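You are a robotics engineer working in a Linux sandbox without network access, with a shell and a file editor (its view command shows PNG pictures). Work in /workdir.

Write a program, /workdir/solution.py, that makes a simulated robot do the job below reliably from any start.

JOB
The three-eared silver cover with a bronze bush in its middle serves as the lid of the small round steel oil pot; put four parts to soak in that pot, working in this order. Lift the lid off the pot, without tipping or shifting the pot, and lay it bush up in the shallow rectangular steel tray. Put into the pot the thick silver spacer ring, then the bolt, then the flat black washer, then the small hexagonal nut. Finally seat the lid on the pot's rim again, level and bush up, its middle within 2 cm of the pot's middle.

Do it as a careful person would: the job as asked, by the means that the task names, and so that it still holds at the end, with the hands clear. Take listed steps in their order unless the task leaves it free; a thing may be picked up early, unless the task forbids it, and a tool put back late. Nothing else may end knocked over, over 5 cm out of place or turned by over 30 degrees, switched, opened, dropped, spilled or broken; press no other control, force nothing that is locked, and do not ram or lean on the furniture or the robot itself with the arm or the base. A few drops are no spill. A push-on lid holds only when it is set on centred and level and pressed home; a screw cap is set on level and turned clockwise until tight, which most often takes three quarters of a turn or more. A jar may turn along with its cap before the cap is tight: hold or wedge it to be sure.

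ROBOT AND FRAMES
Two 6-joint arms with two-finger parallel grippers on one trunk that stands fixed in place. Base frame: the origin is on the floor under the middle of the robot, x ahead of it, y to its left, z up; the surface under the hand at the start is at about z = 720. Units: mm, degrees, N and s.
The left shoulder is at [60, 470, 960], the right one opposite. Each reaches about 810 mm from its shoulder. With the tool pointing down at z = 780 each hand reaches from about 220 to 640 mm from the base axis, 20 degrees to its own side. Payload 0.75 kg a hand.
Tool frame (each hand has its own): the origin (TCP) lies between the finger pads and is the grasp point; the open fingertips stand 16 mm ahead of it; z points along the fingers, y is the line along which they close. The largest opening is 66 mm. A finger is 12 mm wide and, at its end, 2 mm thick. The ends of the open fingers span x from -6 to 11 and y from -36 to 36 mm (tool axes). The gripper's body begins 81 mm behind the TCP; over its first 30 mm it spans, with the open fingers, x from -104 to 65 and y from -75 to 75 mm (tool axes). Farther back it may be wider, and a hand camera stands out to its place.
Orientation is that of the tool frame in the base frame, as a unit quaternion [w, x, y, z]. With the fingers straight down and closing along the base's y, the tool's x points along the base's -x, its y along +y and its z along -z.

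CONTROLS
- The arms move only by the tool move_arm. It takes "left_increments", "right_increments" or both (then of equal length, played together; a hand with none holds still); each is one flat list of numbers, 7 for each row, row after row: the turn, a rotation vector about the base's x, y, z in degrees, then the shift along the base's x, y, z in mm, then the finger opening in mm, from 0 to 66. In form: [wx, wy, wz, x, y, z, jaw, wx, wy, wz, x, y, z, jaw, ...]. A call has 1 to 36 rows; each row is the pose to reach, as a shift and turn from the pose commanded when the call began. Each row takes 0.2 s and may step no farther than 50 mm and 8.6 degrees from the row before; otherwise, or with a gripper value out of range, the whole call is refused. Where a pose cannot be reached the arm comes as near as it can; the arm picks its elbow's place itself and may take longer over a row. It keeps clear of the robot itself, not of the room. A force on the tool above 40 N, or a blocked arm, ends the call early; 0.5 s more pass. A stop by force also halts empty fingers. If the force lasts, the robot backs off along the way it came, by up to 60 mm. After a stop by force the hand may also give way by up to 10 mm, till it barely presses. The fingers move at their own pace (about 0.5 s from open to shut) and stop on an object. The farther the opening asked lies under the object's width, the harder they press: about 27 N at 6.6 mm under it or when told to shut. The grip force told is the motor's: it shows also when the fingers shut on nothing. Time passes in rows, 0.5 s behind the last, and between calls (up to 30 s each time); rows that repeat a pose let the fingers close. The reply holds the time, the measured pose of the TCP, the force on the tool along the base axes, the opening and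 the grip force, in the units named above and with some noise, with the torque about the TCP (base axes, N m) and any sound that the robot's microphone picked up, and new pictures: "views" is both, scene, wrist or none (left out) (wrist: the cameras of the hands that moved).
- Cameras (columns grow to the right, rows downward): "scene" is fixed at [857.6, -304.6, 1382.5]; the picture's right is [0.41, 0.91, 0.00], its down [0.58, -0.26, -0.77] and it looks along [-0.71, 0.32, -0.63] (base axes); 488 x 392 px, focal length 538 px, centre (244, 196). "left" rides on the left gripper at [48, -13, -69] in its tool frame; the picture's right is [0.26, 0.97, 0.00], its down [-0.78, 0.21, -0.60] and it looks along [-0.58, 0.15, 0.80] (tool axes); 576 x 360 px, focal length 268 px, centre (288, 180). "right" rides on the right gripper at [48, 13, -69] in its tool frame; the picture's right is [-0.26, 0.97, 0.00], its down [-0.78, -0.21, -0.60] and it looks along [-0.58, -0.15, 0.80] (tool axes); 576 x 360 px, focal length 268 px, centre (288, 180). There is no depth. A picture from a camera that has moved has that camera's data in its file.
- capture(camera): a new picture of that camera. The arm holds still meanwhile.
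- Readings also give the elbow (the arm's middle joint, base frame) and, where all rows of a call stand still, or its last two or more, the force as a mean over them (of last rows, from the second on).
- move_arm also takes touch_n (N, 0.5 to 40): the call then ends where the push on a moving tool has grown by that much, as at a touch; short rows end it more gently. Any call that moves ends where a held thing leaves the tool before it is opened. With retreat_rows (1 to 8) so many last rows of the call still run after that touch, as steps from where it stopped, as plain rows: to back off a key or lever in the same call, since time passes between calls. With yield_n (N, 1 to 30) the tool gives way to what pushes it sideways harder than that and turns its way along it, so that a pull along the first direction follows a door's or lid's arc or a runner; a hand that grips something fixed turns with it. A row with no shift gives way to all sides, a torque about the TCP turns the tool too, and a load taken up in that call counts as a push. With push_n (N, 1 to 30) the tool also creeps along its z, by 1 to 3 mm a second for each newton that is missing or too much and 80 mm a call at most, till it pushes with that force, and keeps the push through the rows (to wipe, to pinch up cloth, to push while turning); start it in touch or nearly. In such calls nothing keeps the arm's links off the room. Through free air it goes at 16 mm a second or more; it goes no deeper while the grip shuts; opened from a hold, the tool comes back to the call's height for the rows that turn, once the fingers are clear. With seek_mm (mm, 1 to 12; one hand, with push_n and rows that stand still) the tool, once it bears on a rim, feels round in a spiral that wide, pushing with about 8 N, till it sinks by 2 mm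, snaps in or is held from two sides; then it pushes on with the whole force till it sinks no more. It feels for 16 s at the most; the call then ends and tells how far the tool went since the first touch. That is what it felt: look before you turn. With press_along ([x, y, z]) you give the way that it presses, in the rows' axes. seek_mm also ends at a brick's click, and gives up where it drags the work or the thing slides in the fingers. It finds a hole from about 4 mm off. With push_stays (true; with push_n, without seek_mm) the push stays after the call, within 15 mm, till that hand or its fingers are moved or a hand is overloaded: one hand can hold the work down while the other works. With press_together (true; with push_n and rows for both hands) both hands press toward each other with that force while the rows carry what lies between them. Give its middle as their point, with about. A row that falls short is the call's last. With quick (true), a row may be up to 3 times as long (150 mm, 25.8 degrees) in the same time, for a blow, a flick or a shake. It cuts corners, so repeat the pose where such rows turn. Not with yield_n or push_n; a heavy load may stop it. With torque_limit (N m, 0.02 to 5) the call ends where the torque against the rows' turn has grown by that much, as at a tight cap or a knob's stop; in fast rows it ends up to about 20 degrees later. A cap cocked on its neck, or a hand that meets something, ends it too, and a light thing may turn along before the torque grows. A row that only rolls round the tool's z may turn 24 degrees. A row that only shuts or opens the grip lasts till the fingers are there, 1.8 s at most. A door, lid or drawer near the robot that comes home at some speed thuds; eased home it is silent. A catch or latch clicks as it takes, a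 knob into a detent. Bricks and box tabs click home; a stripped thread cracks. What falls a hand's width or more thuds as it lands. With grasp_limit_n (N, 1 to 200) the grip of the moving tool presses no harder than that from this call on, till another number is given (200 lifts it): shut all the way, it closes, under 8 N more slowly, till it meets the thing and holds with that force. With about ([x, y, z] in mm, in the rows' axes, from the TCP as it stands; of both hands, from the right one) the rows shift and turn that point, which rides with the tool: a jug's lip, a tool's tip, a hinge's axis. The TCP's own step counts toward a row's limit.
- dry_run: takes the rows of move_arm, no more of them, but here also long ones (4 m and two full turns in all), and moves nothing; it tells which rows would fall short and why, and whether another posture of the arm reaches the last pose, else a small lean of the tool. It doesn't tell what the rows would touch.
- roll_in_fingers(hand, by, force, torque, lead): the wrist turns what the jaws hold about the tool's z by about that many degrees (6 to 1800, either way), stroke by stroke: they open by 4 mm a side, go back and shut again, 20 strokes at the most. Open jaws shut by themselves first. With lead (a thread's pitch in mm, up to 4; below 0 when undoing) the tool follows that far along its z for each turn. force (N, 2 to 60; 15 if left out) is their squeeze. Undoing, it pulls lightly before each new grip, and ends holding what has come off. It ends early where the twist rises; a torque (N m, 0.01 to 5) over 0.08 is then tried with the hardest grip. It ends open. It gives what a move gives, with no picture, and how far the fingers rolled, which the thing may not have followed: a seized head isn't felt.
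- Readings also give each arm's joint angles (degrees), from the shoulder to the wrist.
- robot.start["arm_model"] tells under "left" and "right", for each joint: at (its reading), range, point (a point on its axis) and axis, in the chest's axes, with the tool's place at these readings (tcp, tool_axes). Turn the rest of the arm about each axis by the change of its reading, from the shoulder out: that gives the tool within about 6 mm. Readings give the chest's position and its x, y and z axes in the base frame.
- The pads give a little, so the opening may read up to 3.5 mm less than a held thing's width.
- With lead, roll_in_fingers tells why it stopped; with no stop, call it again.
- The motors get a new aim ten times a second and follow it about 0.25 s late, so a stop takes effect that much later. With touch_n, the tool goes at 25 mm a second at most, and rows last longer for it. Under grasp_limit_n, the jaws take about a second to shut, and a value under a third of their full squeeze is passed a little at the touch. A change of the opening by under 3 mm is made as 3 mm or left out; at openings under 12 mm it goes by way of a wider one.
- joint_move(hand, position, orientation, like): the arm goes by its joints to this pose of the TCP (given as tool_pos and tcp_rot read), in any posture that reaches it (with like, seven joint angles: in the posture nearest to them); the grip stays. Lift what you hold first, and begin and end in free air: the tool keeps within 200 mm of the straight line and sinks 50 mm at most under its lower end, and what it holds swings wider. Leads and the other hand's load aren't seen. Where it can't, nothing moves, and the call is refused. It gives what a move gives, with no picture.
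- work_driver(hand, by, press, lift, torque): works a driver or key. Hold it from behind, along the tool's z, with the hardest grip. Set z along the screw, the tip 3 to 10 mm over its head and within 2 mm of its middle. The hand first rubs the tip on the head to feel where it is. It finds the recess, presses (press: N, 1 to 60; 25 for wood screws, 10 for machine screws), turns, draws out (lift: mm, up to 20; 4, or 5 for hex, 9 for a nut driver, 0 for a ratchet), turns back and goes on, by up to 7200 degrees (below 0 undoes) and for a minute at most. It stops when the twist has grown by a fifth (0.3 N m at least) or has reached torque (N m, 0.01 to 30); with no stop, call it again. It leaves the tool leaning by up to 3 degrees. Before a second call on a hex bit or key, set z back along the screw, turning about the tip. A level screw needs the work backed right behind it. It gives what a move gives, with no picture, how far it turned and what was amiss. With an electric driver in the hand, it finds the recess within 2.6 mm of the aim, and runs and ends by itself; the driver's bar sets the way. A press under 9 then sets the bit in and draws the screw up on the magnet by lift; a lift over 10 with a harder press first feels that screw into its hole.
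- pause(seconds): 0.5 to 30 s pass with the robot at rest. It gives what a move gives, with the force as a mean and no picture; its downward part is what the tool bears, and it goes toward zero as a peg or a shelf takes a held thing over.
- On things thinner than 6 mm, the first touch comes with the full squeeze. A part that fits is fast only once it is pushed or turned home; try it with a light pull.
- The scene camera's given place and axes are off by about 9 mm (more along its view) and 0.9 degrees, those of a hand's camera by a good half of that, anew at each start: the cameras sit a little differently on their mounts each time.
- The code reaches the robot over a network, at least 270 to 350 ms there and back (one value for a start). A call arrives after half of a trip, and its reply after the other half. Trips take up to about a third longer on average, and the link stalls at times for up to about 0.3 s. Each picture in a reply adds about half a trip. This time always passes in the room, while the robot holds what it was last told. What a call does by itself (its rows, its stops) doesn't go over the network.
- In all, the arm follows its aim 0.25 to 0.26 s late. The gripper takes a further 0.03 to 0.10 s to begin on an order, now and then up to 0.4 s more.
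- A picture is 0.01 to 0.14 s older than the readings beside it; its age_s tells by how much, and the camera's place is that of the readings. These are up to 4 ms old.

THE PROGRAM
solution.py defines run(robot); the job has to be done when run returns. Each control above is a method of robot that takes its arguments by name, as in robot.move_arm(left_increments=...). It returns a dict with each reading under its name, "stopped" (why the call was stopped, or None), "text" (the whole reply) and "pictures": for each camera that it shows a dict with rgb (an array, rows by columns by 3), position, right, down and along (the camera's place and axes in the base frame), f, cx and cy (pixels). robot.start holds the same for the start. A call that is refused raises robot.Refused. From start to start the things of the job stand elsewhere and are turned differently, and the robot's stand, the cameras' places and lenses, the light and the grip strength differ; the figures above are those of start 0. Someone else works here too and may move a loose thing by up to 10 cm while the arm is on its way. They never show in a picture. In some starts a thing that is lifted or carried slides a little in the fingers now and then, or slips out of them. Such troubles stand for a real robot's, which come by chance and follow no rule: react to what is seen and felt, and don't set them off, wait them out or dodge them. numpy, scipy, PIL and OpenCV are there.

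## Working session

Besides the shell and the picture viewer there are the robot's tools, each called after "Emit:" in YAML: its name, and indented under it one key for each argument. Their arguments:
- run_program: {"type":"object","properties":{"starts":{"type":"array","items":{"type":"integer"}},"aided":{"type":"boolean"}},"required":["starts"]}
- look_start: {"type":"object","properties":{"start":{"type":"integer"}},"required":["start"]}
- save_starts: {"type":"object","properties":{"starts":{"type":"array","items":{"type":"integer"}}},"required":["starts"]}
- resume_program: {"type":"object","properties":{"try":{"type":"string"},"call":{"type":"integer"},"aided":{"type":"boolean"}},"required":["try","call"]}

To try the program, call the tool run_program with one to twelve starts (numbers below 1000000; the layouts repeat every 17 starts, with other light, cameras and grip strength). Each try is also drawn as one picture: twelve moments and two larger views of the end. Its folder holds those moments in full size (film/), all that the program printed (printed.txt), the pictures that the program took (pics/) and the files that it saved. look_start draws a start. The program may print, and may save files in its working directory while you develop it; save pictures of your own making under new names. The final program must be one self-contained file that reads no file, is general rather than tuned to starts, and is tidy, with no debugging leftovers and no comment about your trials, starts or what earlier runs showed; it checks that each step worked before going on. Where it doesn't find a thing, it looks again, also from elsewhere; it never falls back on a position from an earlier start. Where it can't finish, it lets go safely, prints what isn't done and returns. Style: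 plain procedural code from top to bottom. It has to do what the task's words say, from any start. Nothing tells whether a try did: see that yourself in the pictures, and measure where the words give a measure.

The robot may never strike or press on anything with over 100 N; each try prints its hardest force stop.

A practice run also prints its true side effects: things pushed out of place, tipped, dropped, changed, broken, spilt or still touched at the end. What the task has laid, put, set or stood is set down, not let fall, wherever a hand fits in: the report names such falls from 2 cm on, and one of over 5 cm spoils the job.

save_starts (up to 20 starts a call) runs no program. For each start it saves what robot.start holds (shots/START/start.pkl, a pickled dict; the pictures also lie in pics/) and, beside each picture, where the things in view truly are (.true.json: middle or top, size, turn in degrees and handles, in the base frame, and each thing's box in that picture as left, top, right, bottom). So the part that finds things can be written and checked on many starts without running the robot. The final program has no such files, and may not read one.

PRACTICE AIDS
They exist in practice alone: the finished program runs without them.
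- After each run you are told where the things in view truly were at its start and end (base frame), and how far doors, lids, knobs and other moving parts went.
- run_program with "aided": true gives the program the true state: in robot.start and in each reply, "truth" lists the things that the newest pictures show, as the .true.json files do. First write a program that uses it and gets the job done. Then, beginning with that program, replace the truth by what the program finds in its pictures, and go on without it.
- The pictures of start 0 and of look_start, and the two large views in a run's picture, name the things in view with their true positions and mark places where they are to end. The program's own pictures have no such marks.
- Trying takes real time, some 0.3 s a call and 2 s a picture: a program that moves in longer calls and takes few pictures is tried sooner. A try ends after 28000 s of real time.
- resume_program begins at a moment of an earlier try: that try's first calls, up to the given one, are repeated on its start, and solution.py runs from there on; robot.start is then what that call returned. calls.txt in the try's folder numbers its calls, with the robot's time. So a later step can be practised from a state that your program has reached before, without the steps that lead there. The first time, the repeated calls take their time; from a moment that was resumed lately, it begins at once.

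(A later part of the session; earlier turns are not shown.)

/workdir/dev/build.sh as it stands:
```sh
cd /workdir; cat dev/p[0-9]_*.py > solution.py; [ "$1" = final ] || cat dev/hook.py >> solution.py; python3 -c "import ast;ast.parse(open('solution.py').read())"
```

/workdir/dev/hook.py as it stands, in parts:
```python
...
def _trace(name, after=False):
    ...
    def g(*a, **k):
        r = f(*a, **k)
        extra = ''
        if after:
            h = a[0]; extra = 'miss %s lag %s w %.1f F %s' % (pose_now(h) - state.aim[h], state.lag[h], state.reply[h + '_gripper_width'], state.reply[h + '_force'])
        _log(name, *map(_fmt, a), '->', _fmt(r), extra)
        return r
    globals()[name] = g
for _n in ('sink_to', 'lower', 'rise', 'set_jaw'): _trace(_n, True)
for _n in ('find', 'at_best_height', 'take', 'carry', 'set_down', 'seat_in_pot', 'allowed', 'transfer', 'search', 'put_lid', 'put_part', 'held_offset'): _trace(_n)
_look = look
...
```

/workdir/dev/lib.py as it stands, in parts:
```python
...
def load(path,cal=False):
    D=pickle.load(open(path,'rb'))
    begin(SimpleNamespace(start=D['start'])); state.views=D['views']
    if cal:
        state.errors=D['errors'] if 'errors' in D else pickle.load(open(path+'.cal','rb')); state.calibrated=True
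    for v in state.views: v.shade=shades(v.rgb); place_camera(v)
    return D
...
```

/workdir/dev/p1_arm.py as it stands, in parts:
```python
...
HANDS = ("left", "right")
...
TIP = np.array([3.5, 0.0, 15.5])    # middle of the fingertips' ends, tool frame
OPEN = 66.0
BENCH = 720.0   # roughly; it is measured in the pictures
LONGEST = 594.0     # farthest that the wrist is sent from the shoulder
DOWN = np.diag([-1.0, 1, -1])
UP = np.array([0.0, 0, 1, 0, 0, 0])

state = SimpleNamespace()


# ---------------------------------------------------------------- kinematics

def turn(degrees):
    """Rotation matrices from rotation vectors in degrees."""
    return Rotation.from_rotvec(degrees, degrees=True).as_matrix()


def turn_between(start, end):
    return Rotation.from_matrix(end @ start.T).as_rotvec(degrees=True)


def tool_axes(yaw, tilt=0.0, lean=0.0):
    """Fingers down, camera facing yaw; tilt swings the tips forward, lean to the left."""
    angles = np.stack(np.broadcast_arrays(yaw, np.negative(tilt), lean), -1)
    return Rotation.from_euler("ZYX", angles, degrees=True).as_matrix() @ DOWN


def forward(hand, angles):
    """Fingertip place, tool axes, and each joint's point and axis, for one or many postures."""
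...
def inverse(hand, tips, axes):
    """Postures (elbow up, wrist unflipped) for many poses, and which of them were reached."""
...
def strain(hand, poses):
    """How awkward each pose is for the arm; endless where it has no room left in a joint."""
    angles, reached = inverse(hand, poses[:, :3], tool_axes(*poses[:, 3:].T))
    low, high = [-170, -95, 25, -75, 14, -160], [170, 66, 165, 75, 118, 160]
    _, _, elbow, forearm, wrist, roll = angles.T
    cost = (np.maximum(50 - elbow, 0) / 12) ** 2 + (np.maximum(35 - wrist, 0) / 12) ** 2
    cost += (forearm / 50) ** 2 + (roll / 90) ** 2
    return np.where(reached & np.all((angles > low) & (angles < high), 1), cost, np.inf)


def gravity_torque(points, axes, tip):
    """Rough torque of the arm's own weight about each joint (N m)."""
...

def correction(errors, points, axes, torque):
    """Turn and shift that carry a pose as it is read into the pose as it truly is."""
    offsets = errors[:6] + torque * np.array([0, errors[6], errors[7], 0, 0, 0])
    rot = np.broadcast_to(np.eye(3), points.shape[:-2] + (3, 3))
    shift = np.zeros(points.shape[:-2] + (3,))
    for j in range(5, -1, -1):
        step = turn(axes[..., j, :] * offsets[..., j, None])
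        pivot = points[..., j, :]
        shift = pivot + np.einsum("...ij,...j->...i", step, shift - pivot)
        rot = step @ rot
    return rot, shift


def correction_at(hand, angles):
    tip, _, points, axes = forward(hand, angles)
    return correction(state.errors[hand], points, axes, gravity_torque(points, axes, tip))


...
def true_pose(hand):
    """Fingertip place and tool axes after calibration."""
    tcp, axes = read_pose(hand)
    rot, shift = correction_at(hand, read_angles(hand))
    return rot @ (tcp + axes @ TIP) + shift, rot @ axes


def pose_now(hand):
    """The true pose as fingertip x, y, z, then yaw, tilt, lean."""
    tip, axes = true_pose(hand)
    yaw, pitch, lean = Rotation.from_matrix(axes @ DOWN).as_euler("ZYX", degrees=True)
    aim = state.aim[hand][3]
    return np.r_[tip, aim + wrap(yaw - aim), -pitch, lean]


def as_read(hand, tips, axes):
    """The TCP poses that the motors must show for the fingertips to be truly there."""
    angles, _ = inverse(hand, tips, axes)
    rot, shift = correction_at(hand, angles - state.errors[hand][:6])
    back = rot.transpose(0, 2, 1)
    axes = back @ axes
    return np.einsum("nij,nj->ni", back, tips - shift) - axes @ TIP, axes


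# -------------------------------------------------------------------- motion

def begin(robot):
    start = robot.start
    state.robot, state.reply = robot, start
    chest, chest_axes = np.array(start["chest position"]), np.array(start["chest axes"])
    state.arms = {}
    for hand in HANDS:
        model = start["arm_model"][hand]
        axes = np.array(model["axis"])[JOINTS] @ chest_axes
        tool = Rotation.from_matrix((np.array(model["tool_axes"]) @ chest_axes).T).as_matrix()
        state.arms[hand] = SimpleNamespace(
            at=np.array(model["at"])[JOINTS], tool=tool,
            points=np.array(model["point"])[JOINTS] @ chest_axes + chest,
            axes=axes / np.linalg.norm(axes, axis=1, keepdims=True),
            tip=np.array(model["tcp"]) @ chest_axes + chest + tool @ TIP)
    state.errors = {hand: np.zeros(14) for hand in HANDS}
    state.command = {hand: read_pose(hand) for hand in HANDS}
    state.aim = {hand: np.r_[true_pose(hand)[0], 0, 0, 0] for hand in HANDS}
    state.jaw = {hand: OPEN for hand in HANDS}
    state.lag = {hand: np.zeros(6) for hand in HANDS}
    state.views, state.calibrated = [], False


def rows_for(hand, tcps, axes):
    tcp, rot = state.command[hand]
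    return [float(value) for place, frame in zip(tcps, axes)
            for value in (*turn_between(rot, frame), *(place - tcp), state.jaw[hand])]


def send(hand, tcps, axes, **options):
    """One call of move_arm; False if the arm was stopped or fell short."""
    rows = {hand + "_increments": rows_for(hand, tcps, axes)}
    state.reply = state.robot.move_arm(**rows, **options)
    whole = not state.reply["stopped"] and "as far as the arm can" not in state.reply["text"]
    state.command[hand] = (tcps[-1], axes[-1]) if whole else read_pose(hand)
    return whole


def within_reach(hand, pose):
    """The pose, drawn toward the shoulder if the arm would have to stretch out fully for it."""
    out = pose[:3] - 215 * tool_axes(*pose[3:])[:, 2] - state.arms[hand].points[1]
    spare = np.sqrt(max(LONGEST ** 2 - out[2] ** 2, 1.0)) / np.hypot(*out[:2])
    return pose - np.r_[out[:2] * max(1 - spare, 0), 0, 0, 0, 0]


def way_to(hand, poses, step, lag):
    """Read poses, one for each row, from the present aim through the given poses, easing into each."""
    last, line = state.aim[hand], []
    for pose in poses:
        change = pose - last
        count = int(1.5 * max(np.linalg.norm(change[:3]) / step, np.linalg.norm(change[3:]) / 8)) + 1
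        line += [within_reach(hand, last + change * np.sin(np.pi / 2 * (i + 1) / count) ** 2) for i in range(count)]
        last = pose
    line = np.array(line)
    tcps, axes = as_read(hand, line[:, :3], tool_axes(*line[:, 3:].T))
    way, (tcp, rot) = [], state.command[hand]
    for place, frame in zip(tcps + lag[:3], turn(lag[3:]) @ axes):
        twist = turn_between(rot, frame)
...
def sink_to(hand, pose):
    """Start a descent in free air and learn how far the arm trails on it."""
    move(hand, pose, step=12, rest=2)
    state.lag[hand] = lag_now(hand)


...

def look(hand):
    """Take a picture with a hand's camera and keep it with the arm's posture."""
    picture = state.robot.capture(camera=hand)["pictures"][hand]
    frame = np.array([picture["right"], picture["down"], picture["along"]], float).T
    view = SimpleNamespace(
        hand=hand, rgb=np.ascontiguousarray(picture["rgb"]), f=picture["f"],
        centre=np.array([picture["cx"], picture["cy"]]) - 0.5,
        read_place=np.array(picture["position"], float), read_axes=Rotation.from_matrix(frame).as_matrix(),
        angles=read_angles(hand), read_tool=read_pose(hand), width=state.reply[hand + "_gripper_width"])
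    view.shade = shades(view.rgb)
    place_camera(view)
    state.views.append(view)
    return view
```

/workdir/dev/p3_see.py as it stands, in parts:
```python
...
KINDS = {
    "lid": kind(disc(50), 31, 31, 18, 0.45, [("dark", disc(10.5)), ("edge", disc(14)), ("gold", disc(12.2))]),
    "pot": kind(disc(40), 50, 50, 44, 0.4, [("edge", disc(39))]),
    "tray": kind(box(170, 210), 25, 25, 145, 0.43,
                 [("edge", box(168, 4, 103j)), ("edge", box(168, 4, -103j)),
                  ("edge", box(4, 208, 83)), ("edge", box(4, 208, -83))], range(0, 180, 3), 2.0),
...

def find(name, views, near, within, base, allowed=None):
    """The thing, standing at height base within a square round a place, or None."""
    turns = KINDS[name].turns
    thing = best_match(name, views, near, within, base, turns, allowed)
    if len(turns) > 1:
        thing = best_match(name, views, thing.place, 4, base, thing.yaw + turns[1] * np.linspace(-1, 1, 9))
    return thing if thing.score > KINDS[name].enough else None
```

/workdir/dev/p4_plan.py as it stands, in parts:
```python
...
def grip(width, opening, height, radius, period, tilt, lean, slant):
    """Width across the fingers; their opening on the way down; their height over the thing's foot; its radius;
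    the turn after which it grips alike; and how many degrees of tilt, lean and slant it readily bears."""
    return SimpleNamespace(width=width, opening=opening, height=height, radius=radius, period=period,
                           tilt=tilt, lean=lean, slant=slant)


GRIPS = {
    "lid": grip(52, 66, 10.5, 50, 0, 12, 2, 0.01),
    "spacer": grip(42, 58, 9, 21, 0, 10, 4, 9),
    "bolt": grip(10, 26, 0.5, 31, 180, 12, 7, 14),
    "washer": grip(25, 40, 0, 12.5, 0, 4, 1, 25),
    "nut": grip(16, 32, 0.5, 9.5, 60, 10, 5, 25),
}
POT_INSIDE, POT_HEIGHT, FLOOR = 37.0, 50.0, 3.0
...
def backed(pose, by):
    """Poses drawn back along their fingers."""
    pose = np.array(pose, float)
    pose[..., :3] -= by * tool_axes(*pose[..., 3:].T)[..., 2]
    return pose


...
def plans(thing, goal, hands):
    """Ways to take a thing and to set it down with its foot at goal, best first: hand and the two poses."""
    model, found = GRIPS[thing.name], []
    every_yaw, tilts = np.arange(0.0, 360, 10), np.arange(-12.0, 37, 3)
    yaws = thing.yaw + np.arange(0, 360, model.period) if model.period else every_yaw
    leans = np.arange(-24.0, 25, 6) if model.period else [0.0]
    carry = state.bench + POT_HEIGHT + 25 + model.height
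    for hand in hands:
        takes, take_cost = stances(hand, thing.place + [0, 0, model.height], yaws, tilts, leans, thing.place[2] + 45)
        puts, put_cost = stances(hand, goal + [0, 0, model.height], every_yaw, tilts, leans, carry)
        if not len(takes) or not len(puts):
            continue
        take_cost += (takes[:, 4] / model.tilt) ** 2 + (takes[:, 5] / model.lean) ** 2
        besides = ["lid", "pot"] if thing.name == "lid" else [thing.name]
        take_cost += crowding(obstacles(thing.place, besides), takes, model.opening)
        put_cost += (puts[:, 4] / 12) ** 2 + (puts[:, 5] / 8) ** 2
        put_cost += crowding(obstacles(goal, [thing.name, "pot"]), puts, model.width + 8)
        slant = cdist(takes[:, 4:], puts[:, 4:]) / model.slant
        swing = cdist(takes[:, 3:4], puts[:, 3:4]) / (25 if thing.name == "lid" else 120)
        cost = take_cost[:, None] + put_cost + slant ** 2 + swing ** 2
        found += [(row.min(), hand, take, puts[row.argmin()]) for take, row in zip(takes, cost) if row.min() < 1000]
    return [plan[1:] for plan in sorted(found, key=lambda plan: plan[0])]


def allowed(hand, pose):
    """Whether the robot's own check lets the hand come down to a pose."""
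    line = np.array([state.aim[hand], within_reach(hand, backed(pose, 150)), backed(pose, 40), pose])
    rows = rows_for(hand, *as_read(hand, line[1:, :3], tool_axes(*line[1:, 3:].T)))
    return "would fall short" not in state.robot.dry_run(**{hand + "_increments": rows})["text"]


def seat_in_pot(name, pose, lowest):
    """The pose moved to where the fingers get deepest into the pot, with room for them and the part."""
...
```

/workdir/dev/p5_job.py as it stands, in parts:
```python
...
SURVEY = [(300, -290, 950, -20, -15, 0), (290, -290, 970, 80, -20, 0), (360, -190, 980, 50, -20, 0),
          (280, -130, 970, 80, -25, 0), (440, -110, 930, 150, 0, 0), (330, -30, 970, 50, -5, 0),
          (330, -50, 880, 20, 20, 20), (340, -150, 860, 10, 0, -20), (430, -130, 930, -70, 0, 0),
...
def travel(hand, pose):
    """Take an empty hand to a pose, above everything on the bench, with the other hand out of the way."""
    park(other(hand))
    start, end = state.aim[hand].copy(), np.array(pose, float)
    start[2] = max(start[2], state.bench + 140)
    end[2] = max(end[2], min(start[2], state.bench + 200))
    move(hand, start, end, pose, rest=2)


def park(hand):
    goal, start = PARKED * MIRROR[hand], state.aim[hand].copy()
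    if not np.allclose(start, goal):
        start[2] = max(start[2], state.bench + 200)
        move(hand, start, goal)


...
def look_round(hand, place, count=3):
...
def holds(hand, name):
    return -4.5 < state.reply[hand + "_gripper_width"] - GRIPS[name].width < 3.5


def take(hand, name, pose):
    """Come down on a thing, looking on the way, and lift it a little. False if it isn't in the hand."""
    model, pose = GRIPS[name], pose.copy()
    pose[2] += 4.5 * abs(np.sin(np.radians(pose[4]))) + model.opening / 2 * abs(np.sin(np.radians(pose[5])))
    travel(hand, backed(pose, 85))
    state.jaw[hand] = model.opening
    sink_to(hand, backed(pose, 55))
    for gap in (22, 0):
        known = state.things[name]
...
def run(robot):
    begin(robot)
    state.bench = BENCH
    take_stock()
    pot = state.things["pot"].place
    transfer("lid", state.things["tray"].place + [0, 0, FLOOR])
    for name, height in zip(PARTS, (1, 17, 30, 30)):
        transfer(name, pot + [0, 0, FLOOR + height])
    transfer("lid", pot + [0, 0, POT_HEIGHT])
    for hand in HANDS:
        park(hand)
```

```bash
cd /workdir && cp dev/p1_arm.py dev/old_p1_v1.txt && python3 - <<'EOF'
s=open('dev/p1_arm.py').read()
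a=s.index('def correction(errors');b=s.index('def correction_at')
s=s[:a]+'''def misread(errors, torque):
    """Degrees by which each joint truly stands beyond its reading."""
    return errors[:6] + torque * np.array([0, errors[6], errors[7], 0, 0, 0])


def correction(errors, points, axes, torque):
    """Turn and shift that carry a pose as it is read into the pose as it truly is."""
    offsets = misread(errors, torque)
    rot = np.broadcast_to(np.eye(3), points.shape[:-2] + (3, 3))
    shift = np.zeros(points.shape[:-2] + (3,))
    for j in range(5, -1, -1):
        step = turn(axes[..., j, :] * offsets[..., j, None])
        pivot = points[..., j, :]
        shift = pivot + np.einsum("...ij,...j->...i", step, shift - pivot)
        rot = step @ rot
    return rot, shift


'''+s[b:]
a=s.index('def as_read');b=s.index('# -------------------------------------------------------------------- motion')
s=s[:a]+'''def postures(hand, poses):
    return inverse(hand, poses[:, :3], tool_axes(*poses[:, 3:].T))[0]


def commands(hand, angles, ways=0.0):
    """The TCP poses to ask for so that the joints truly get to these angles, each moving its way (+1 or -1)."""
    tip, _, points, axes = forward(hand, angles)
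    torque = gravity_torque(points, axes, tip)
    trailing = ways * (FRICTION + LOAD_FRICTION * abs(torque)) - SAG * torque
    tips, axes, _, _ = forward(hand, angles - misread(state.errors[hand], torque) + trailing)
    return list(zip(tips - axes @ TIP, axes))


'''+s[b:]
s=s.replace('''UP = np.array([0.0, 0, 1, 0, 0, 0])
''','''UP = np.array([0.0, 0, 1, 0, 0, 0])
# how far each soft joint stays behind its command: degrees, and degrees for each N m of the arm's weight
FRICTION = np.array([0.17, 0.5, 0.48, 0.17, 0.23, 0.2])
LOAD_FRICTION = np.array([0, 0.085, 0, 0, 0, 0])
SAG = np.array([0, 0.17, 0.1, 0, 0, 0])
''')
a=s.index('    state.command = {hand: read_pose');b=s.index('def look(hand)')
s=s[:a]+'''    state.aim = {hand: np.r_[true_pose(hand)[0], 0, 0, 0] for hand in HANDS}
    state.command = {hand: resting_command(hand) for hand in HANDS}
    state.jaw = {hand: OPEN for hand in HANDS}
    state.views, state.calibrated = [], False


def resting_command(hand):
    """The command under which the arm stays where it is without pressing on anything."""
    return commands(hand, postures(hand, pose_now(hand)[None]))[0]


def rows_for(hand, way):
    tcp, rot = state.command[hand]
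    return {hand + "_increments": [float(value) for place, frame in way
                                   for value in (*turn_between(rot, frame), *(place - tcp), state.jaw[hand])]}


def send(hand, way):
    """One call of move_arm; False if the arm was stopped or fell short."""
    state.reply = state.robot.move_arm(**rows_for(hand, way))
    whole = not state.reply["stopped"] and "as far as the arm can" not in state.reply["text"]
    state.command[hand] = way[-1] if whole else resting_command(hand)
    return whole


def within_reach(hand, pose):
    """The pose, drawn toward the shoulder if the arm would have to stretch out fully for it."""
    out = pose[:3] - 215 * tool_axes(*pose[3:])[:, 2] - state.arms[hand].points[1]
    spare = np.sqrt(max(LONGEST ** 2 - out[2] ** 2, 1.0)) / np.hypot(*out[:2])
    return pose - np.r_[out[:2] * max(1 - spare, 0), 0, 0, 0, 0]


def way_to(hand, poses, step):
    """Commands, one for each row, that ease the hand from where it is through the given poses."""
    last = pose_now(hand)
    line = [last]
    for pose in poses:
        change = pose - last
        count = int(1.5 * max(np.linalg.norm(change[:3]) / step, np.linalg.norm(change[3:]) / 8)) + 2
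        line += [within_reach(hand, last + change * np.sin(np.pi / 2 * (i + 1) / count) ** 2) for i in range(count)]
        last = pose
    angles = postures(hand, np.array(line))
    ways, standing = np.zeros_like(angles), angles[0]
    for i in range(1, len(angles)):
        moves = abs(angles[i] - standing) > 0.06
        ways[i] = np.where(moves, np.sign(angles[i] - standing), ways[i - 1])
        standing = np.where(moves, angles[i], standing)
    way, (tcp, rot) = [], state.command[hand]
    for place, frame in commands(hand, angles, ways)[1:]:
        twist = turn_between(rot, frame)
        count = int(max(np.linalg.norm(place - tcp) / 48, np.linalg.norm(twist) / 8.5)) + 1
        way += [(tcp + (place - tcp) * i / count, turn(twist * i / count) @ rot) for i in range(1, count + 1)]
        tcp, rot = place, frame
    return way + [way[-1]]


def follow(hand, poses, step):
    """Go through poses (fingertip x, y, z, then yaw, tilt, lean); False if that was cut short."""
    way = way_to(hand, poses, step)
    state.aim[hand] = within_reach(hand, poses[-1])
    return all(send(hand, way[i:i + 30]) for i in range(0, len(way), 30))


def trim(hand):
    """After a move in free air, book most of the miss on the command, so that the next move makes up for it."""
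    (tip, axes), aim, (tcp, rot) = true_pose(hand), state.aim[hand], state.command[hand]
    state.command[hand] = tcp + 0.7 * (tip - aim[:3]), turn(0.7 * turn_between(tool_axes(*aim[3:]), axes)) @ rot


def move(hand, *poses, step=32.0):
    """A move through free air. After a stop it goes on more slowly and a little higher."""
    poses = [np.array(pose, float) for pose in poses]
    for attempt in range(3):
        if follow(hand, poses, step / (1 + attempt)):
            return trim(hand)
        poses = [pose_now(hand) + 15 * UP, poses[-1]]
    raise RuntimeError(f"the {hand} arm is stopped on its way")


def lower(hand, pose):
    """Go slowly down to a pose. Returns how far above it the hand stays, as when something is in the way."""
    whole = follow(hand, [pose], 8)
    short = true_pose(hand)[0][2] - pose[2]
    if whole and short < 2:
        trim(hand)
    return short


def rise(hand, by):
    move(hand, pose_now(hand) + by * UP, step=10)


def set_jaw(hand, opening):
    """Let the arm come to rest where it is, then open or shut the fingers."""
    rest = resting_command(hand)
    send(hand, [rest])
    state.jaw[hand] = float(opening)
    send(hand, [rest] * 3)


'''+s[b:]
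s=s.replace('''    angles, reached = inverse(hand, poses[:, :3], tool_axes(*poses[:, 3:].T))
    low''','''    angles, reached = inverse(hand, poses[:, :3], tool_axes(*poses[:, 3:].T))
    low''')
open('dev/p1_arm.py','w').write(s)
EOF
cat > dev/exp_track.py <<'EOF'

import pickle
def run(robot):
    begin(robot)
    L=[]
    rng=np.random.default_rng(1)
    def note(hand,tag):
        L.append(dict(hand=hand,tag=tag,aim=state.aim[hand].copy(),now=pose_now(hand),F=state.reply[hand+'_force'],stop=state.reply['stopped'],
             dq=np.diff(postures(hand,np.array([state.aim[hand],pose_now(hand)])),axis=0)[0]))
    M={'right':np.ones(6),'left':np.array([1.,-1,1,-1,1,-1])}
    for hand in HANDS: move(hand,np.array((320,-330,980,0,0,0))*M[hand])
    for hand,m in M.items():
        for base in [(300,-250,820,0,0,0),(430,-80,820,50,10,0),(300,-400,820,-60,0,6),(400,40,820,58,12,0),(280,-60,820,100,0,-6)]:
            p=np.array(base)*m
            move(hand,p+120*UP,p+85*UP); note(hand,'far')
            lower(hand,p+55*UP); note(hand,'d55')
            p[:2]+=rng.uniform(-3,3,2)
            lower(hand,p+22*UP); note(hand,'d22')
            p[:2]+=rng.uniform(-1.5,1.5,2)
            lower(hand,p); note(hand,'d0')
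            lower(hand,p-6*UP); note(hand,'d-6')
            set_jaw(hand,30); note(hand,'jaw')
            rise(hand,5); note(hand,'u5')
            rise(hand,20); note(hand,'u25')
            lower(hand,p); note(hand,'d0b')
            set_jaw(hand,66); note(hand,'jaw')
            rise(hand,25); note(hand,'u25b')
            rise(hand,60); note(hand,'u85')
        move(hand,np.array((320,-330,980,0,0,0))*m)
    pickle.dump(L,open('track.pkl','wb'))
EOF
cat dev/p1_arm.py dev/exp_track.py > solution.py
cat > dev/t22.py <<'EOF'
from lib import *
L=[e for f in sorted(glob.glob('/workdir/runs/%s_start*/track.pkl'%sys.argv[1])) for e in pickle.load(open(f,'rb'))]
for tag in dict.fromkeys(e['tag'] for e in L):
    E=[e for e in L if e['tag']==tag]
    m=np.array([e['now']-e['aim'] for e in E]); lat=np.hypot(m[:,0],m[:,1]); dq=np.array([e['dq'] for e in E])
    print('%5s lat rms %.1f max %.1f  z mean %.1f sd %.1f max %.1f  ang max %.1f  F max %.0f stops %d'%(tag,np.sqrt((lat**2).mean()),lat.max(),m[:,2].mean(),m[:,2].std(),abs(m[:,2]).max(),abs(m[:,3:]).max(),max(np.linalg.norm(e['F']) for e in E),sum(bool(e['stop']) for e in E)),'dq',dq.mean(0),dq.std(0))
EOF
```

```text
(no output)
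```

Emit:
run_program:
  starts: [0,9]
  aided: true

```text
start 0: the program ran to its end; ended at 325 s after 145 calls; force stops 1, the hardest at 40 N; side effects: none; picture: runs/009_start0/film.png
truly, at the start (base frame, mm): bearing end cover middle [400.0, -40.0, 780.0], turned -90.0 degrees; steel drip tray top [313.0, 227.0, 723.0], turned 7.0 degrees; steel spacer middle [325.0, -94.0, 728.0], turned 87.0 degrees; assembly oil pot middle [400.0, -40.0, 745.0], turned -90.0 degrees; bolt middle [327.0, -323.0, 729.0], turned -76.0 degrees; black steel washer middle [262.0, -214.0, 721.0], turned 49.0 degrees; nut middle [289.0, 69.0, 724.0], turned -73.0 degrees; bronze bush middle [400.0, -40.0, 791.0], slid to 0.0 (shut 0.0, open 11.0); black clamp lever middle [530.0, 29.0, 794.0], turned to 0.0 degrees (shut 0.0, open 90.0); gauge power key middle [578.0, -330.0, 855.0], slid to -0.0 (shut 0.0, open 2.0); red air valve middle [546.0, 170.0, 794.0], turned to 90.0 degrees (shut 0.0, open 90.0); steel drip tray middle [313.0, 227.0, 732.0], turned 7.0 degrees; gauge lifting lever middle [595.0, -374.0, 858.0], turned to -0.0 degrees (shut 0.0, open 60.0); gauge plunger middle [590.0, -330.0, 801.0], slid to -0.0 (shut 0.0, open 37.0); taper roller bearing middle [510.0, 280.0, 735.0], turned 0.0 degrees; bearing outer ring middle [605.0, 278.0, 732.0], turned -90.0 degrees
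truly, at the end (base frame, mm): bearing end cover middle [400.0, -40.0, 780.0], turned -90.0 degrees; steel drip tray top [313.0, 227.0, 723.0], turned 7.0 degrees; steel spacer middle [325.0, -94.0, 728.0], turned 87.0 degrees; assembly oil pot middle [400.0, -40.0, 745.0], turned -90.0 degrees; bolt middle [327.0, -323.0, 729.0], turned -76.0 degrees; black steel washer middle [262.0, -214.0, 721.0], turned 49.0 degrees; nut middle [289.0, 69.0, 724.0], turned -73.0 degrees; steel drip tray middle [313.0, 227.0, 732.0], turned 7.0 degrees; gauge power key middle [578.0, -330.0, 855.0], slid to -0.0 (shut 0.0, open 2.0); gauge lifting lever middle [595.0, -374.0, 858.0], turned to -0.0 degrees (shut 0.0, open 60.0); taper roller bearing middle [510.0, 280.0, 735.0], turned 0.0 degrees; gauge plunger middle [590.0, -330.0, 801.0], slid to -0.0 (shut 0.0, open 37.0); red air valve middle [546.0, 170.0, 794.0], turned to 90.0 degrees (shut 0.0, open 90.0); bronze bush middle [400.0, -40.0, 791.0], slid to 0.0 (shut 0.0, open 11.0); blue parts tray middle [560.0, 400.0, 729.0], turned -90.0 degrees; taper roller bearing middle [510.0, 520.0, 735.0], turned -90.0 degrees
truly, parts that move: bronze bush slides from 0 (shut) to 11 (open) mm: 0 at the start, 0 to 0 on the way, 0 at the end; black clamp lever turns from 0 (shut) to 90 (open) degrees: 0 at the start, 0 to 0 on the way, 0 at the end; gauge power key slides from 0 (shut) to 2 (open) mm: -0 at the start, -0 to -0 on the way, -0 at the end; red air valve turns from 0 (shut) to 90 (open) degrees: 90 at the start, 90 to 90 on the way, 90 at the end; gauge lifting lever turns from 0 (shut) to 60 (open) degrees: -0 at the start, -0 to -0 on the way, -0 at the end; gauge plunger slides from 0 (shut) to 37 (open) mm: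 -0 at the start, -0 to -0 on the way, -0 at the end

start 9: the program ran to its end; ended at 311 s after 144 calls; force stops 0; side effects: none; picture: runs/009_start9/film.png
truly, at the start (base frame, mm): bearing end cover middle [400.0, -61.0, 780.0], turned -90.0 degrees; steel drip tray top [290.0, 119.0, 723.0], turned -109.0 degrees; steel spacer middle [353.0, -157.0, 728.0], turned 48.0 degrees; assembly oil pot middle [400.0, -61.0, 745.0], turned -90.0 degrees; bolt middle [379.0, -245.0, 729.0], turned 67.0 degrees; black steel washer middle [280.0, -286.0, 721.0], turned 22.0 degrees; nut middle [275.0, -97.0, 724.0], turned -141.0 degrees; bronze bush middle [400.0, -61.0, 791.0], slid to 0.0 (shut 0.0, open 11.0); black clamp lever middle [530.0, -21.0, 794.0], turned to 0.0 degrees (shut 0.0, open 90.0); gauge power key middle [578.0, -380.0, 855.0], slid to -0.0 (shut 0.0, open 2.0); steel drip tray middle [290.0, 119.0, 732.0], turned -109.0 degrees; red air valve middle [546.0, 120.0, 794.0], turned to 90.0 degrees (shut 0.0, open 90.0); gauge lifting lever middle [595.0, -424.0, 858.0], turned to -0.0 degrees (shut 0.0, open 60.0); gauge plunger middle [590.0, -380.0, 801.0], slid to -0.0 (shut 0.0, open 37.0); bearing outer ring middle [605.0, 257.0, 732.0], turned -90.0 degrees; taper roller bearing middle [510.0, 339.0, 735.0], turned -30.0 degrees
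truly, at the end (base frame, mm): bearing end cover middle [400.0, -61.0, 780.0], turned -90.0 degrees; steel drip tray top [290.0, 119.0, 723.0], turned -109.0 degrees; steel spacer middle [353.0, -157.0, 728.0], turned 48.0 degrees; assembly oil pot middle [400.0, -61.0, 745.0], turned -90.0 degrees; bolt middle [379.0, -245.0, 729.0], turned 67.0 degrees; black steel washer middle [280.0, -286.0, 721.0], turned 22.0 degrees; nut middle [275.0, -97.0, 724.0], turned -141.0 degrees; gauge power key middle [578.0, -380.0, 855.0], slid to -0.0 (shut 0.0, open 2.0); taper roller bearing middle [510.0, 339.0, 735.0], turned -30.0 degrees; gauge lifting lever middle [595.0, -424.0, 858.0], turned to -0.0 degrees (shut 0.0, open 60.0); taper roller bearing middle [510.0, 419.0, 735.0], turned -60.0 degrees; gauge plunger middle [590.0, -380.0, 801.0], slid to -0.0 (shut 0.0, open 37.0); steel drip tray middle [290.0, 119.0, 732.0], turned -109.0 degrees; bronze bush middle [400.0, -61.0, 791.0], slid to 0.0 (shut 0.0, open 11.0); taper roller bearing middle [510.0, 499.0, 735.0], turned -90.0 degrees; blue parts tray middle [560.0, 379.0, 729.0], turned -90.0 degrees
truly, parts that move: bronze bush slides from 0 (shut) to 11 (open) mm: 0 at the start, 0 to 0 on the way, 0 at the end; black clamp lever turns from 0 (shut) to 90 (open) degrees: 0 at the start, 0 to 0 on the way, 0 at the end; gauge power key slides from 0 (shut) to 2 (open) mm: -0 at the start, -0 to -0 on the way, -0 at the end; red air valve turns from 0 (shut) to 90 (open) degrees: 90 at the start, 90 to 90 on the way, 90 at the end; gauge lifting lever turns from 0 (shut) to 60 (open) degrees: -0 at the start, -0 to -0 on the way, -0 at the end; gauge plunger slides from 0 (shut) to 37 (open) mm: -0 at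 the start, -0 to -0 on the way, -0 at the end
```

```bash
cd /workdir/dev && python3 t22.py 009
```

```text
  far lat rms 1.9 max 3.2  z mean 0.5 sd 2.9 max 11.5  ang max 0.9  F max 39 stops 0 dq [ 0.04 -0.17  0.22  0.02 -0.08  0.13] [0.17 0.4  0.83 0.16 0.53 0.23]
  d55 lat rms 1.6 max 3.0  z mean -0.9 sd 2.0 max 9.1  ang max 0.5  F max 9 stops 0 dq [-0.1   0.07  0.06 -0.02 -0.01 -0.14] [0.16 0.24 0.4  0.15 0.3  0.27]
  d22 lat rms 1.1 max 2.7  z mean -0.5 sd 0.7 max 1.7  ang max 0.4  F max 9 stops 0 dq [ 0.03 -0.    0.1  -0.03 -0.09  0.07] [0.12 0.19 0.42 0.14 0.3  0.28]
   d0 lat rms 1.0 max 2.0  z mean -0.3 sd 0.7 max 1.9  ang max 0.5  F max 9 stops 0 dq [ 0.05  0.04 -0.02 -0.05  0.03  0.1 ] [0.18 0.17 0.31 0.24 0.3  0.32]
  d-6 lat rms 0.9 max 1.5  z mean 0.2 sd 0.8 max 1.8  ang max 0.5  F max 20 stops 0 dq [-0.02 -0.05  0.04  0.01 -0.01  0.01] [0.13 0.16 0.31 0.23 0.32 0.32]
  jaw lat rms 1.3 max 2.6  z mean 0.0 sd 1.4 max 5.7  ang max 0.6  F max 22 stops 0 dq [ 0.01 -0.06  0.09 -0.01 -0.01 -0.03] [0.15 0.18 0.31 0.25 0.34 0.35]
   u5 lat rms 1.1 max 2.1  z mean 0.1 sd 1.1 max 3.6  ang max 0.5  F max 25 stops 0 dq [-0.02  0.15 -0.26  0.02  0.12 -0.03] [0.06 0.16 0.27 0.16 0.36 0.22]
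  u25 lat rms 1.0 max 2.2  z mean -0.0 sd 0.9 max 2.7  ang max 0.4  F max 14 stops 0 dq [ 0.    0.04 -0.06  0.04  0.02 -0.05] [0.05 0.18 0.34 0.11 0.16 0.15]
  d0b lat rms 1.2 max 1.8  z mean -0.4 sd 0.9 max 2.4  ang max 0.4  F max 13 stops 0 dq [ 0.04 -0.08  0.22 -0.09 -0.12  0.04] [0.12 0.18 0.22 0.18 0.22 0.3 ]
 u25b lat rms 1.0 max 2.1  z mean 0.2 sd 0.9 max 1.7  ang max 0.5  F max 13 stops 0 dq [-0.01  0.09 -0.19  0.07  0.12 -0.11] [0.07 0.16 0.28 0.18 0.28 0.25]
  u85 lat rms 0.8 max 1.6  z mean 0.4 sd 0.7 max 1.8  ang max 0.5  F max 35 stops 0 dq [-0.01 -0.   -0.06  0.02 -0.01 -0.  ] [0.08 0.14 0.26 0.11 0.18 0.23]
```

```bash
cd /workdir/dev && cat > t23.py <<'EOF'
from lib import *
for s in (0,9):
    D=pickle.load(open('/workdir/runs/008_start%d/fric.pkl'%s,'rb'))
    begin(SimpleNamespace(start=D['start']))
    for e in pickle.load(open('/workdir/runs/009_start%d/track.pkl'%s,'rb')):
        m=e['now']-e['aim']
        if abs(m[2])>2.5 or np.linalg.norm(e['F'])>17: print(s,e['hand'],e['tag'],e['aim'],m,e['F'],'elbow %.0f'%postures(e['hand'],e['aim'][None])[0][2])
for d in (594,585,580,570,560,550):
    h='right'; p=np.array([[60+d,-470,960-215+0,0,0,0.]]); p[0,:3]=state.arms[h].points[1]+[d,0,-215]; print(d,postures(h,p))
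EOF
python3 t23.py; grep -n -i "stop" ../runs/009_start0/calls.txt | head; sed -n 56,64p ../runs/009_start0/calls.txt | cut -c1-200
```

```text
0 right far [400.  40. 905.  58.  12.   0.] [-1.01 -2.8  -5.29 -0.02 -0.08 -0.04] [21.3, 32.9, 3.3] elbow 35
0 right d-6 [398.39  41.59 814.    58.    12.     0.  ] [-0.41 -0.03  0.91 -0.02 -0.24 -0.09] [12.0, 16.3, 1.6] elbow 47
0 right jaw [398.39  41.59 814.    58.    12.     0.  ] [-0.42  0.5   1.41 -0.03 -0.18  0.01] [-10.0, -13.9, -3.1] elbow 47
0 right u5 [397.96  42.09 820.41  57.97  11.82   0.01] [ 0.88  1.32  3.6   0.    0.51 -0.02] [13.3, 20.5, -4.4] elbow 46
0 right u25 [398.84  43.41 844.01  57.98  12.33  -0.01] [-0.77 -1.07 -2.7  -0.01 -0.35  0.07] [-0.2, -0.9, -8.3] elbow 44
0 right jaw [398.39  41.59 820.    58.    12.     0.  ] [-0.42 -0.6  -5.69 -0.03 -0.18  0.01] [10.3, 14.9, -3.0] elbow 47
0 left far [400. -40. 905. -58.  12.   0.] [-1.46  1.08  1.71  0.2  -0.13 -0.13] [9.7, -16.5, -0.4] elbow 35
0 left jaw [401.08 -37.09 814.   -58.    12.    -0.  ] [ 1.2  -0.09  2.21 -0.01  0.01  0.36] [-10.7, 16.3, -3.2] elbow 49
0 left u85 [399.79 -38.38 906.51 -57.96  12.13  -0.1 ] [ 0.51 -0.28  1.2   0.25 -0.05  0.07] [-18.4, 29.5, -5.9] elbow 36
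9 right far [400.  40. 905.  58.  12.   0.] [-2.41 -0.02  0.71 -0.04  0.13  0.1 ] [20.8, 30.3, 3.6] elbow 35
9 right jaw [398.39  41.59 814.    58.    12.     0.  ] [-0.3   0.39 -0.49 -0.14  0.14  0.12] [12.5, 18.2, 0.0] elbow 47
9 right jaw [398.39  41.59 820.    58.    12.     0.  ] [ 1.04  0.59 -0.19  0.39  0.23  0.  ] [11.2, 18.8, 0.6] elbow 47
9 right u85 [400.04  43.53 905.41  58.54  12.39   0.03] [-0.   -0.25  1.8  -0.53  0.16  0.1 ] [-17.8, -27.5, -6.6] elbow 34
9 left far [400. -40. 905. -58.  12.   0.] [-1.25 -1.69 11.51  0.01  0.91 -0.33] [11.3, -16.2, 3.6] elbow 35
9 left d55 [400. -40. 875. -58.  12.   0.] [ 2.05  1.95 -9.09  0.02 -0.34  0.03] [2.6, -5.4, 5.8] elbow 41
9 left jaw [401.08 -37.09 814.   -58.    12.    -0.  ] [-0.06 -0.43  3.71  0.01  0.02  0.1 ] [-11.9, 16.6, -1.8] elbow 49
594 [[ 0.   69.33 30.25  0.   80.47 -0.04]]
585 [[ 0.   65.16 38.67  0.   76.22 -0.04]]
580 [[ 0.   63.31 42.4   0.   74.33 -0.04]]
570 [[ 0.   60.15 48.81  0.   71.09 -0.04]]
560 [[ 0.   57.43 54.29  0.   68.32 -0.04]]
550 [[ 0.   55.02 59.18  0.   65.85 -0.04]]
56 125.4 s move_arm
57 127.2 s move_arm
58 129.3 s move_arm
59 132.6 s move_arm
60 136.3 s move_arm
61 138.8 s move_arm
62 141.3 s move_arm
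63 143.4 s move_arm
64 145.1 s move_arm
```

```bash
cd /workdir
python3 - <<'EOF'
s=open('dev/p1_arm.py').read()
s=s.replace("LONGEST = 594.0     # farthest that the wrist is sent from the shoulder\n","")
s=s.replace('''def within_reach(hand, pose):
    """The pose, drawn toward the shoulder if the arm would have to stretch out fully for it."""''','''def within_reach(hand, pose, longest=588.0):
    """The pose, drawn toward the shoulder if the wrist would be too far from it."""''').replace("LONGEST ** 2","longest ** 2")
s=s.replace("[-170, -95, 25, -75, 14, -160]","[-170, -95, 41, -75, 14, -160]").replace("(np.maximum(50 - elbow, 0) / 12) ** 2","(np.maximum(56 - elbow, 0) / 8) ** 2")
s=s.replace('''        if follow(hand, poses, step / (1 + attempt)):
            return trim(hand)
        poses = [pose_now(hand) + 15 * UP, poses[-1]]
''','''        if follow(hand, poses, step / (1 + attempt)):
            return trim(hand)
        if follow(hand, [within_reach(hand, pose_now(hand) + 20 * UP, 575)], 8):
            trim(hand)
        poses = [np.maximum(poses[-1], state.aim[hand], where=UP > 0, out=poses[-1].copy()), poses[-1]]
''')
open('dev/p1_arm.py','w').write(s)
s=open('dev/p4_plan.py').read()
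s=s.replace('''    line = np.array([state.aim[hand], within_reach(hand, backed(pose, 150)), backed(pose, 40), pose])
    rows = rows_for(hand, *as_read(hand, line[1:, :3], tool_axes(*line[1:, 3:].T)))
    return "would fall short" not in state.robot.dry_run(**{hand + "_increments": rows})["text"]''','''    line = np.array([within_reach(hand, backed(pose, 150), 570), backed(pose, 40), pose])
    return "would fall short" not in state.robot.dry_run(**rows_for(hand, commands(hand, postures(hand, line))))["text"]''')
s=s.replace("np.arange(-12.0, 37, 3)","np.arange(-12.0, 43, 3)")
s=s.replace('"bolt": grip(10, 26, 0.5,','"bolt": grip(10, 26, 1.5,').replace('"nut": grip(16, 32, 0.5,','"nut": grip(16, 32, 1,').replace('"spacer": grip(42, 58, 9,','"spacer": grip(42, 60, 10,')
open('dev/p4_plan.py','w').write(s)
s=open('dev/p3_see.py').read()
s=s.replace('''def find(name, views, near, within, base, allowed=None):''','''def find(name, views, near, within, base, allowed=None, sure=1.0):''').replace("thing.score > KINDS[name].enough else","thing.score > sure * KINDS[name].enough else")
open('dev/p3_see.py','w').write(s)
s=open('dev/p5_job.py').read()
s=s.replace("(330, -30, 970, 50, -5, 0)","(330, -40, 950, 50, -3, 0)")
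s=s.replace('''    move(hand, start, end, pose, rest=2)''','''    move(hand, *(within_reach(hand, point, 572) for point in (start, end, np.array(pose, float))))''')
s=s.replace("move(hand, start, goal)","move(hand, within_reach(hand, start, 572), goal)").replace(", rest=2)",")")
a=s.index('def take(hand');b=s.index('def run(robot)')
s=s[:a]+'''def feel_down(hand, pose):
    """Lower in short steps to a pose, or until something is in the way. True if it is."""
    top = state.aim[hand][2]
    for z in np.linspace(top, pose[2], int((top - pose[2]) / 4.5) + 2)[1:]:
        if lower(hand, np.r_[pose[:2], z, pose[3:]]) > 3:
            return True
    return False


def take(hand, name, pose):
    """Come down on a thing, looking on the way, and lift it a little. False if it isn't in the hand."""
    model, pose = GRIPS[name], pose.copy()
    pose[2] += 4.5 * abs(np.sin(np.radians(pose[4]))) + model.width / 2 * abs(np.sin(np.radians(pose[5])))
    state.jaw[hand] = model.opening
    travel(hand, backed(pose, 85))
    for gap in (55, 22):
        lower(hand, backed(pose, gap))
        known = state.things[name]
        seen = find(name, [look(hand)], known.place, 30, known.place[2], sure=0.75)
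        if not seen:
            return False
        state.things[name] = seen
        turned = (seen.yaw - known.yaw + model.period / 2) % model.period - model.period / 2 if model.period else 0
        if np.linalg.norm(seen.place - known.place) > 10 or abs(turned) > 12:
            return False
        pose += np.r_[seen.place - known.place, turned, 0, 0]
    if lower(hand, pose) > 4.5:
        rise(hand, 40)
        return False
    if name == "washer":
        feel_down(hand, pose - 8 * UP)
    set_jaw(hand, 0)
    state.hang = true_pose(hand)[0][2] - seen.place[2]
    rise(hand, 15)
    if not holds(hand, name):
        lower(hand, pose)
        set_jaw(hand, model.opening)
        rise(hand, 40)
        return False
    return True


def carry(hand, pose):
    """Bring what the hand holds to just above a pose, over the pot's rim."""
    height = state.bench + POT_HEIGHT + 25 + state.hang
    start, end = state.aim[hand].copy(), pose.copy()
    start[2] = end[2] = height
    move(hand, start, end, step=22)


def transfer(name, goal):
    for attempt in range(4):
        hand, grasp, put = next(plan for plan in plans(state.things[name], goal, HANDS) if allowed(*plan[:2]))
        if take(hand, name, grasp):
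            break
        state.things[name] = find(name, look_round(hand, state.things[name].place), state.things[name].place, 130,
                                  state.things[name].place[2])
    else:
        raise RuntimeError("not taken")
    look(hand)
    if name == "lid":
        put[2] = goal[2] + state.hang
    else:
        put = seat_in_pot(name, put, goal[2] + state.hang)
    carry(hand, put)
    look(hand)
    if not holds(hand, name):
        raise RuntimeError("lost")
    if name == "lid":
        lower(hand, put + 5 * UP)
        feel_down(hand, put - 8 * UP)
    else:
        lower(hand, np.r_[put[:2], state.bench + POT_HEIGHT + state.hang + 4, put[3:]])
        look(hand)
        feel_down(hand, put)
    look(hand)
    set_jaw(hand, GRIPS[name].width + (14 if name == "lid" else 5))
    rise(hand, 45)
    state.jaw[hand] = OPEN
    move(hand, backed(state.aim[hand], 40))
    look(hand)
    look_round(hand, goal + [0, 0, 20], 2)
    if name == "lid":
        state.things["lid"].place = goal
    else:
        del state.things[name]


'''+s[b:]
s=s.replace("(1, 17, 30, 30)","(0, 14, 14, 14)")
open('dev/p5_job.py','w').write(s)
s=open('dev/hook.py').read()
s=s.replace("extra = 'miss %s lag %s w %.1f F %s' % (pose_now(h) - state.aim[h], state.lag[h], state.reply[h + '_gripper_width'], state.reply[h + '_force'])","extra = 'miss %s w %.1f F %s' % ((pose_now(h) - state.aim[h])[:3], state.reply[h + '_gripper_width'], np.round(state.reply[h + '_force']))")
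s=s.replace("('sink_to', 'lower', 'rise', 'set_jaw')","('lower', 'rise', 'set_jaw', 'carry')").replace("'take', 'carry', 'set_down',","'take', 'feel_down',")
open('dev/hook.py','w').write(s)
EOF
bash dev/build.sh; cat dev/t12.py | head -40
```

```text
exec(open('/workdir/dev/lib.py').read())
np.set_printoptions(precision=0)
def job(f):
    D=load(f,True); V=[v for v in state.views if v.tag=='survey']
    if os.path.exists(f+'.stock'): state.bench,state.things,state.clutter=pickle.load(open(f+'.stock','rb'))
    else:
        globals().update(survey=lambda:V,calibrate=lambda v:0); take_stock(); pickle.dump((state.bench,state.things,state.clutter),open(f+'.stock','wb'))
    s=f[23:-8]; pot=state.things['pot'].place; t=time.time()
    for n,goal in [('lid',state.things['tray'].place+[0,0,3])]+[(n,pot+[0,0,3+h]) for n,h in zip(PARTS,(1,17,30,30))]+[('lid',pot+[0,0,50])]:
        P=plans(state.things[n],goal,HANDS)
        if not P: s+='\n   %s NONE'%n; continue
        h,a,b=P[0]
        O=obstacles(a[:3],[n]+['pot']*(n=='lid')); s+=' |%s %s %d,%d,%d r%.0f>%d,%d,%d'%(n[:2],h[0].upper(),*a[3:],room(O[O[:,2]>state.bench+7],a[None],GRIPS[n].opening)[0],*b[3:])
        if n=='lid': state.things[n].place=goal
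        else: c=seat_in_pot(n,b,goal[2]+GRIPS[n].height); s+=' f%.0f'%(c[2]-b[2]); del state.things[n]
    return s+' %.0fs'%(time.time()-t)
pmap(job,logs())
```

Emit:
run_program:
  starts: [0]
  aided: true

```text
start 0: the program ran to its end; ended at 492 s after 219 calls; force stops 0; side effects: none; picture: runs/010_start0/film.png
truly, at the start (base frame, mm): bearing end cover middle [400.0, -40.0, 780.0], turned -90.0 degrees; steel drip tray top [313.0, 227.0, 723.0], turned 7.0 degrees; steel spacer middle [325.0, -94.0, 728.0], turned 87.0 degrees; assembly oil pot middle [400.0, -40.0, 745.0], turned -90.0 degrees; bolt middle [327.0, -323.0, 729.0], turned -76.0 degrees; black steel washer middle [262.0, -214.0, 721.0], turned 49.0 degrees; nut middle [289.0, 69.0, 724.0], turned -73.0 degrees; bronze bush middle [400.0, -40.0, 791.0], slid to 0.0 (shut 0.0, open 11.0); black clamp lever middle [530.0, 29.0, 794.0], turned to 0.0 degrees (shut 0.0, open 90.0); gauge power key middle [578.0, -330.0, 855.0], slid to -0.0 (shut 0.0, open 2.0); red air valve middle [546.0, 170.0, 794.0], turned to 90.0 degrees (shut 0.0, open 90.0); steel drip tray middle [313.0, 227.0, 732.0], turned 7.0 degrees; gauge lifting lever middle [595.0, -374.0, 858.0], turned to -0.0 degrees (shut 0.0, open 60.0); gauge plunger middle [590.0, -330.0, 801.0], slid to -0.0 (shut 0.0, open 37.0); taper roller bearing middle [510.0, 280.0, 735.0], turned 0.0 degrees; bearing outer ring middle [605.0, 278.0, 732.0], turned -90.0 degrees
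truly, at the end (base frame, mm): bearing end cover middle [318.0, 222.0, 734.0], turned -101.0 degrees; steel drip tray top [313.0, 227.0, 723.0], turned 7.0 degrees; assembly oil pot middle [400.0, -40.0, 745.0], turned -90.0 degrees; bolt middle [402.0, -42.0, 747.0], turned -90.0 degrees; black steel washer middle [390.0, -44.0, 747.0], turned 85.0 degrees; nut middle [289.0, 69.0, 724.0], turned -73.0 degrees; bronze bush middle [318.0, 222.0, 745.0], slid to 0.0 (shut 0.0, open 11.0); steel drip tray middle [313.0, 227.0, 732.0], turned 7.0 degrees; black clamp lever middle [530.0, 29.0, 794.0], turned to 0.0 degrees (shut 0.0, open 90.0); taper roller bearing middle [510.0, 360.0, 735.0], turned -30.0 degrees; taper roller bearing middle [510.0, 280.0, 735.0], turned 0.0 degrees; taper roller bearing middle [510.0, 440.0, 735.0], turned -60.0 degrees; red air valve middle [546.0, 170.0, 794.0], turned to 90.0 degrees (shut 0.0, open 90.0); blue parts tray middle [560.0, 400.0, 729.0], turned -90.0 degrees; taper roller bearing middle [510.0, 520.0, 735.0], turned -90.0 degrees; bearing outer ring middle [605.0, 358.0, 732.0], turned -90.0 degrees
truly, parts that move: bronze bush slides from 0 (shut) to 11 (open) mm: 0 at the start, 0 to 0 on the way, 0 at the end; black clamp lever turns from 0 (shut) to 90 (open) degrees: 0 at the start, 0 to 0 on the way, 0 at the end; gauge power key slides from 0 (shut) to 2 (open) mm: -0 at the start, -0 to -0 on the way, -0 at the end; red air valve turns from 0 (shut) to 90 (open) degrees: 90 at the start, 90 to 90 on the way, 90 at the end; gauge lifting lever turns from 0 (shut) to 60 (open) degrees: -0 at the start, -0 to -0 on the way, -0 at the end; gauge plunger slides from 0 (shut) to 37 (open) mm: -0 at the start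, -0 to -0 on the way, -0 at the end; bolts drawer slides from 0 (shut) to 360 (open) mm: 0 at the start, 0 to 0 on the way, 0 at the end; plugs drawer slides from 0 (shut) to 360 (open) mm: 0 at the start, 0 to 0 on the way, 0 at the end
Traceback (most recent call last):
  File "solution.py", line 969, in run
    _run(R())
    ~~~~^^^^^
  File "solution.py", line 908, in run
    transfer(name, pot + [0, 0, FLOOR + height])
    ~~~~~~~~^^^^^^^^^^^^^^^^^^^^^^^^^^^^^^^^^^^^
  File "solution.py", line 932, in g
    r = f(*a, **k)
  File "solution.py", line 871, in transfer
    raise RuntimeError("not taken")
RuntimeError: not taken
```

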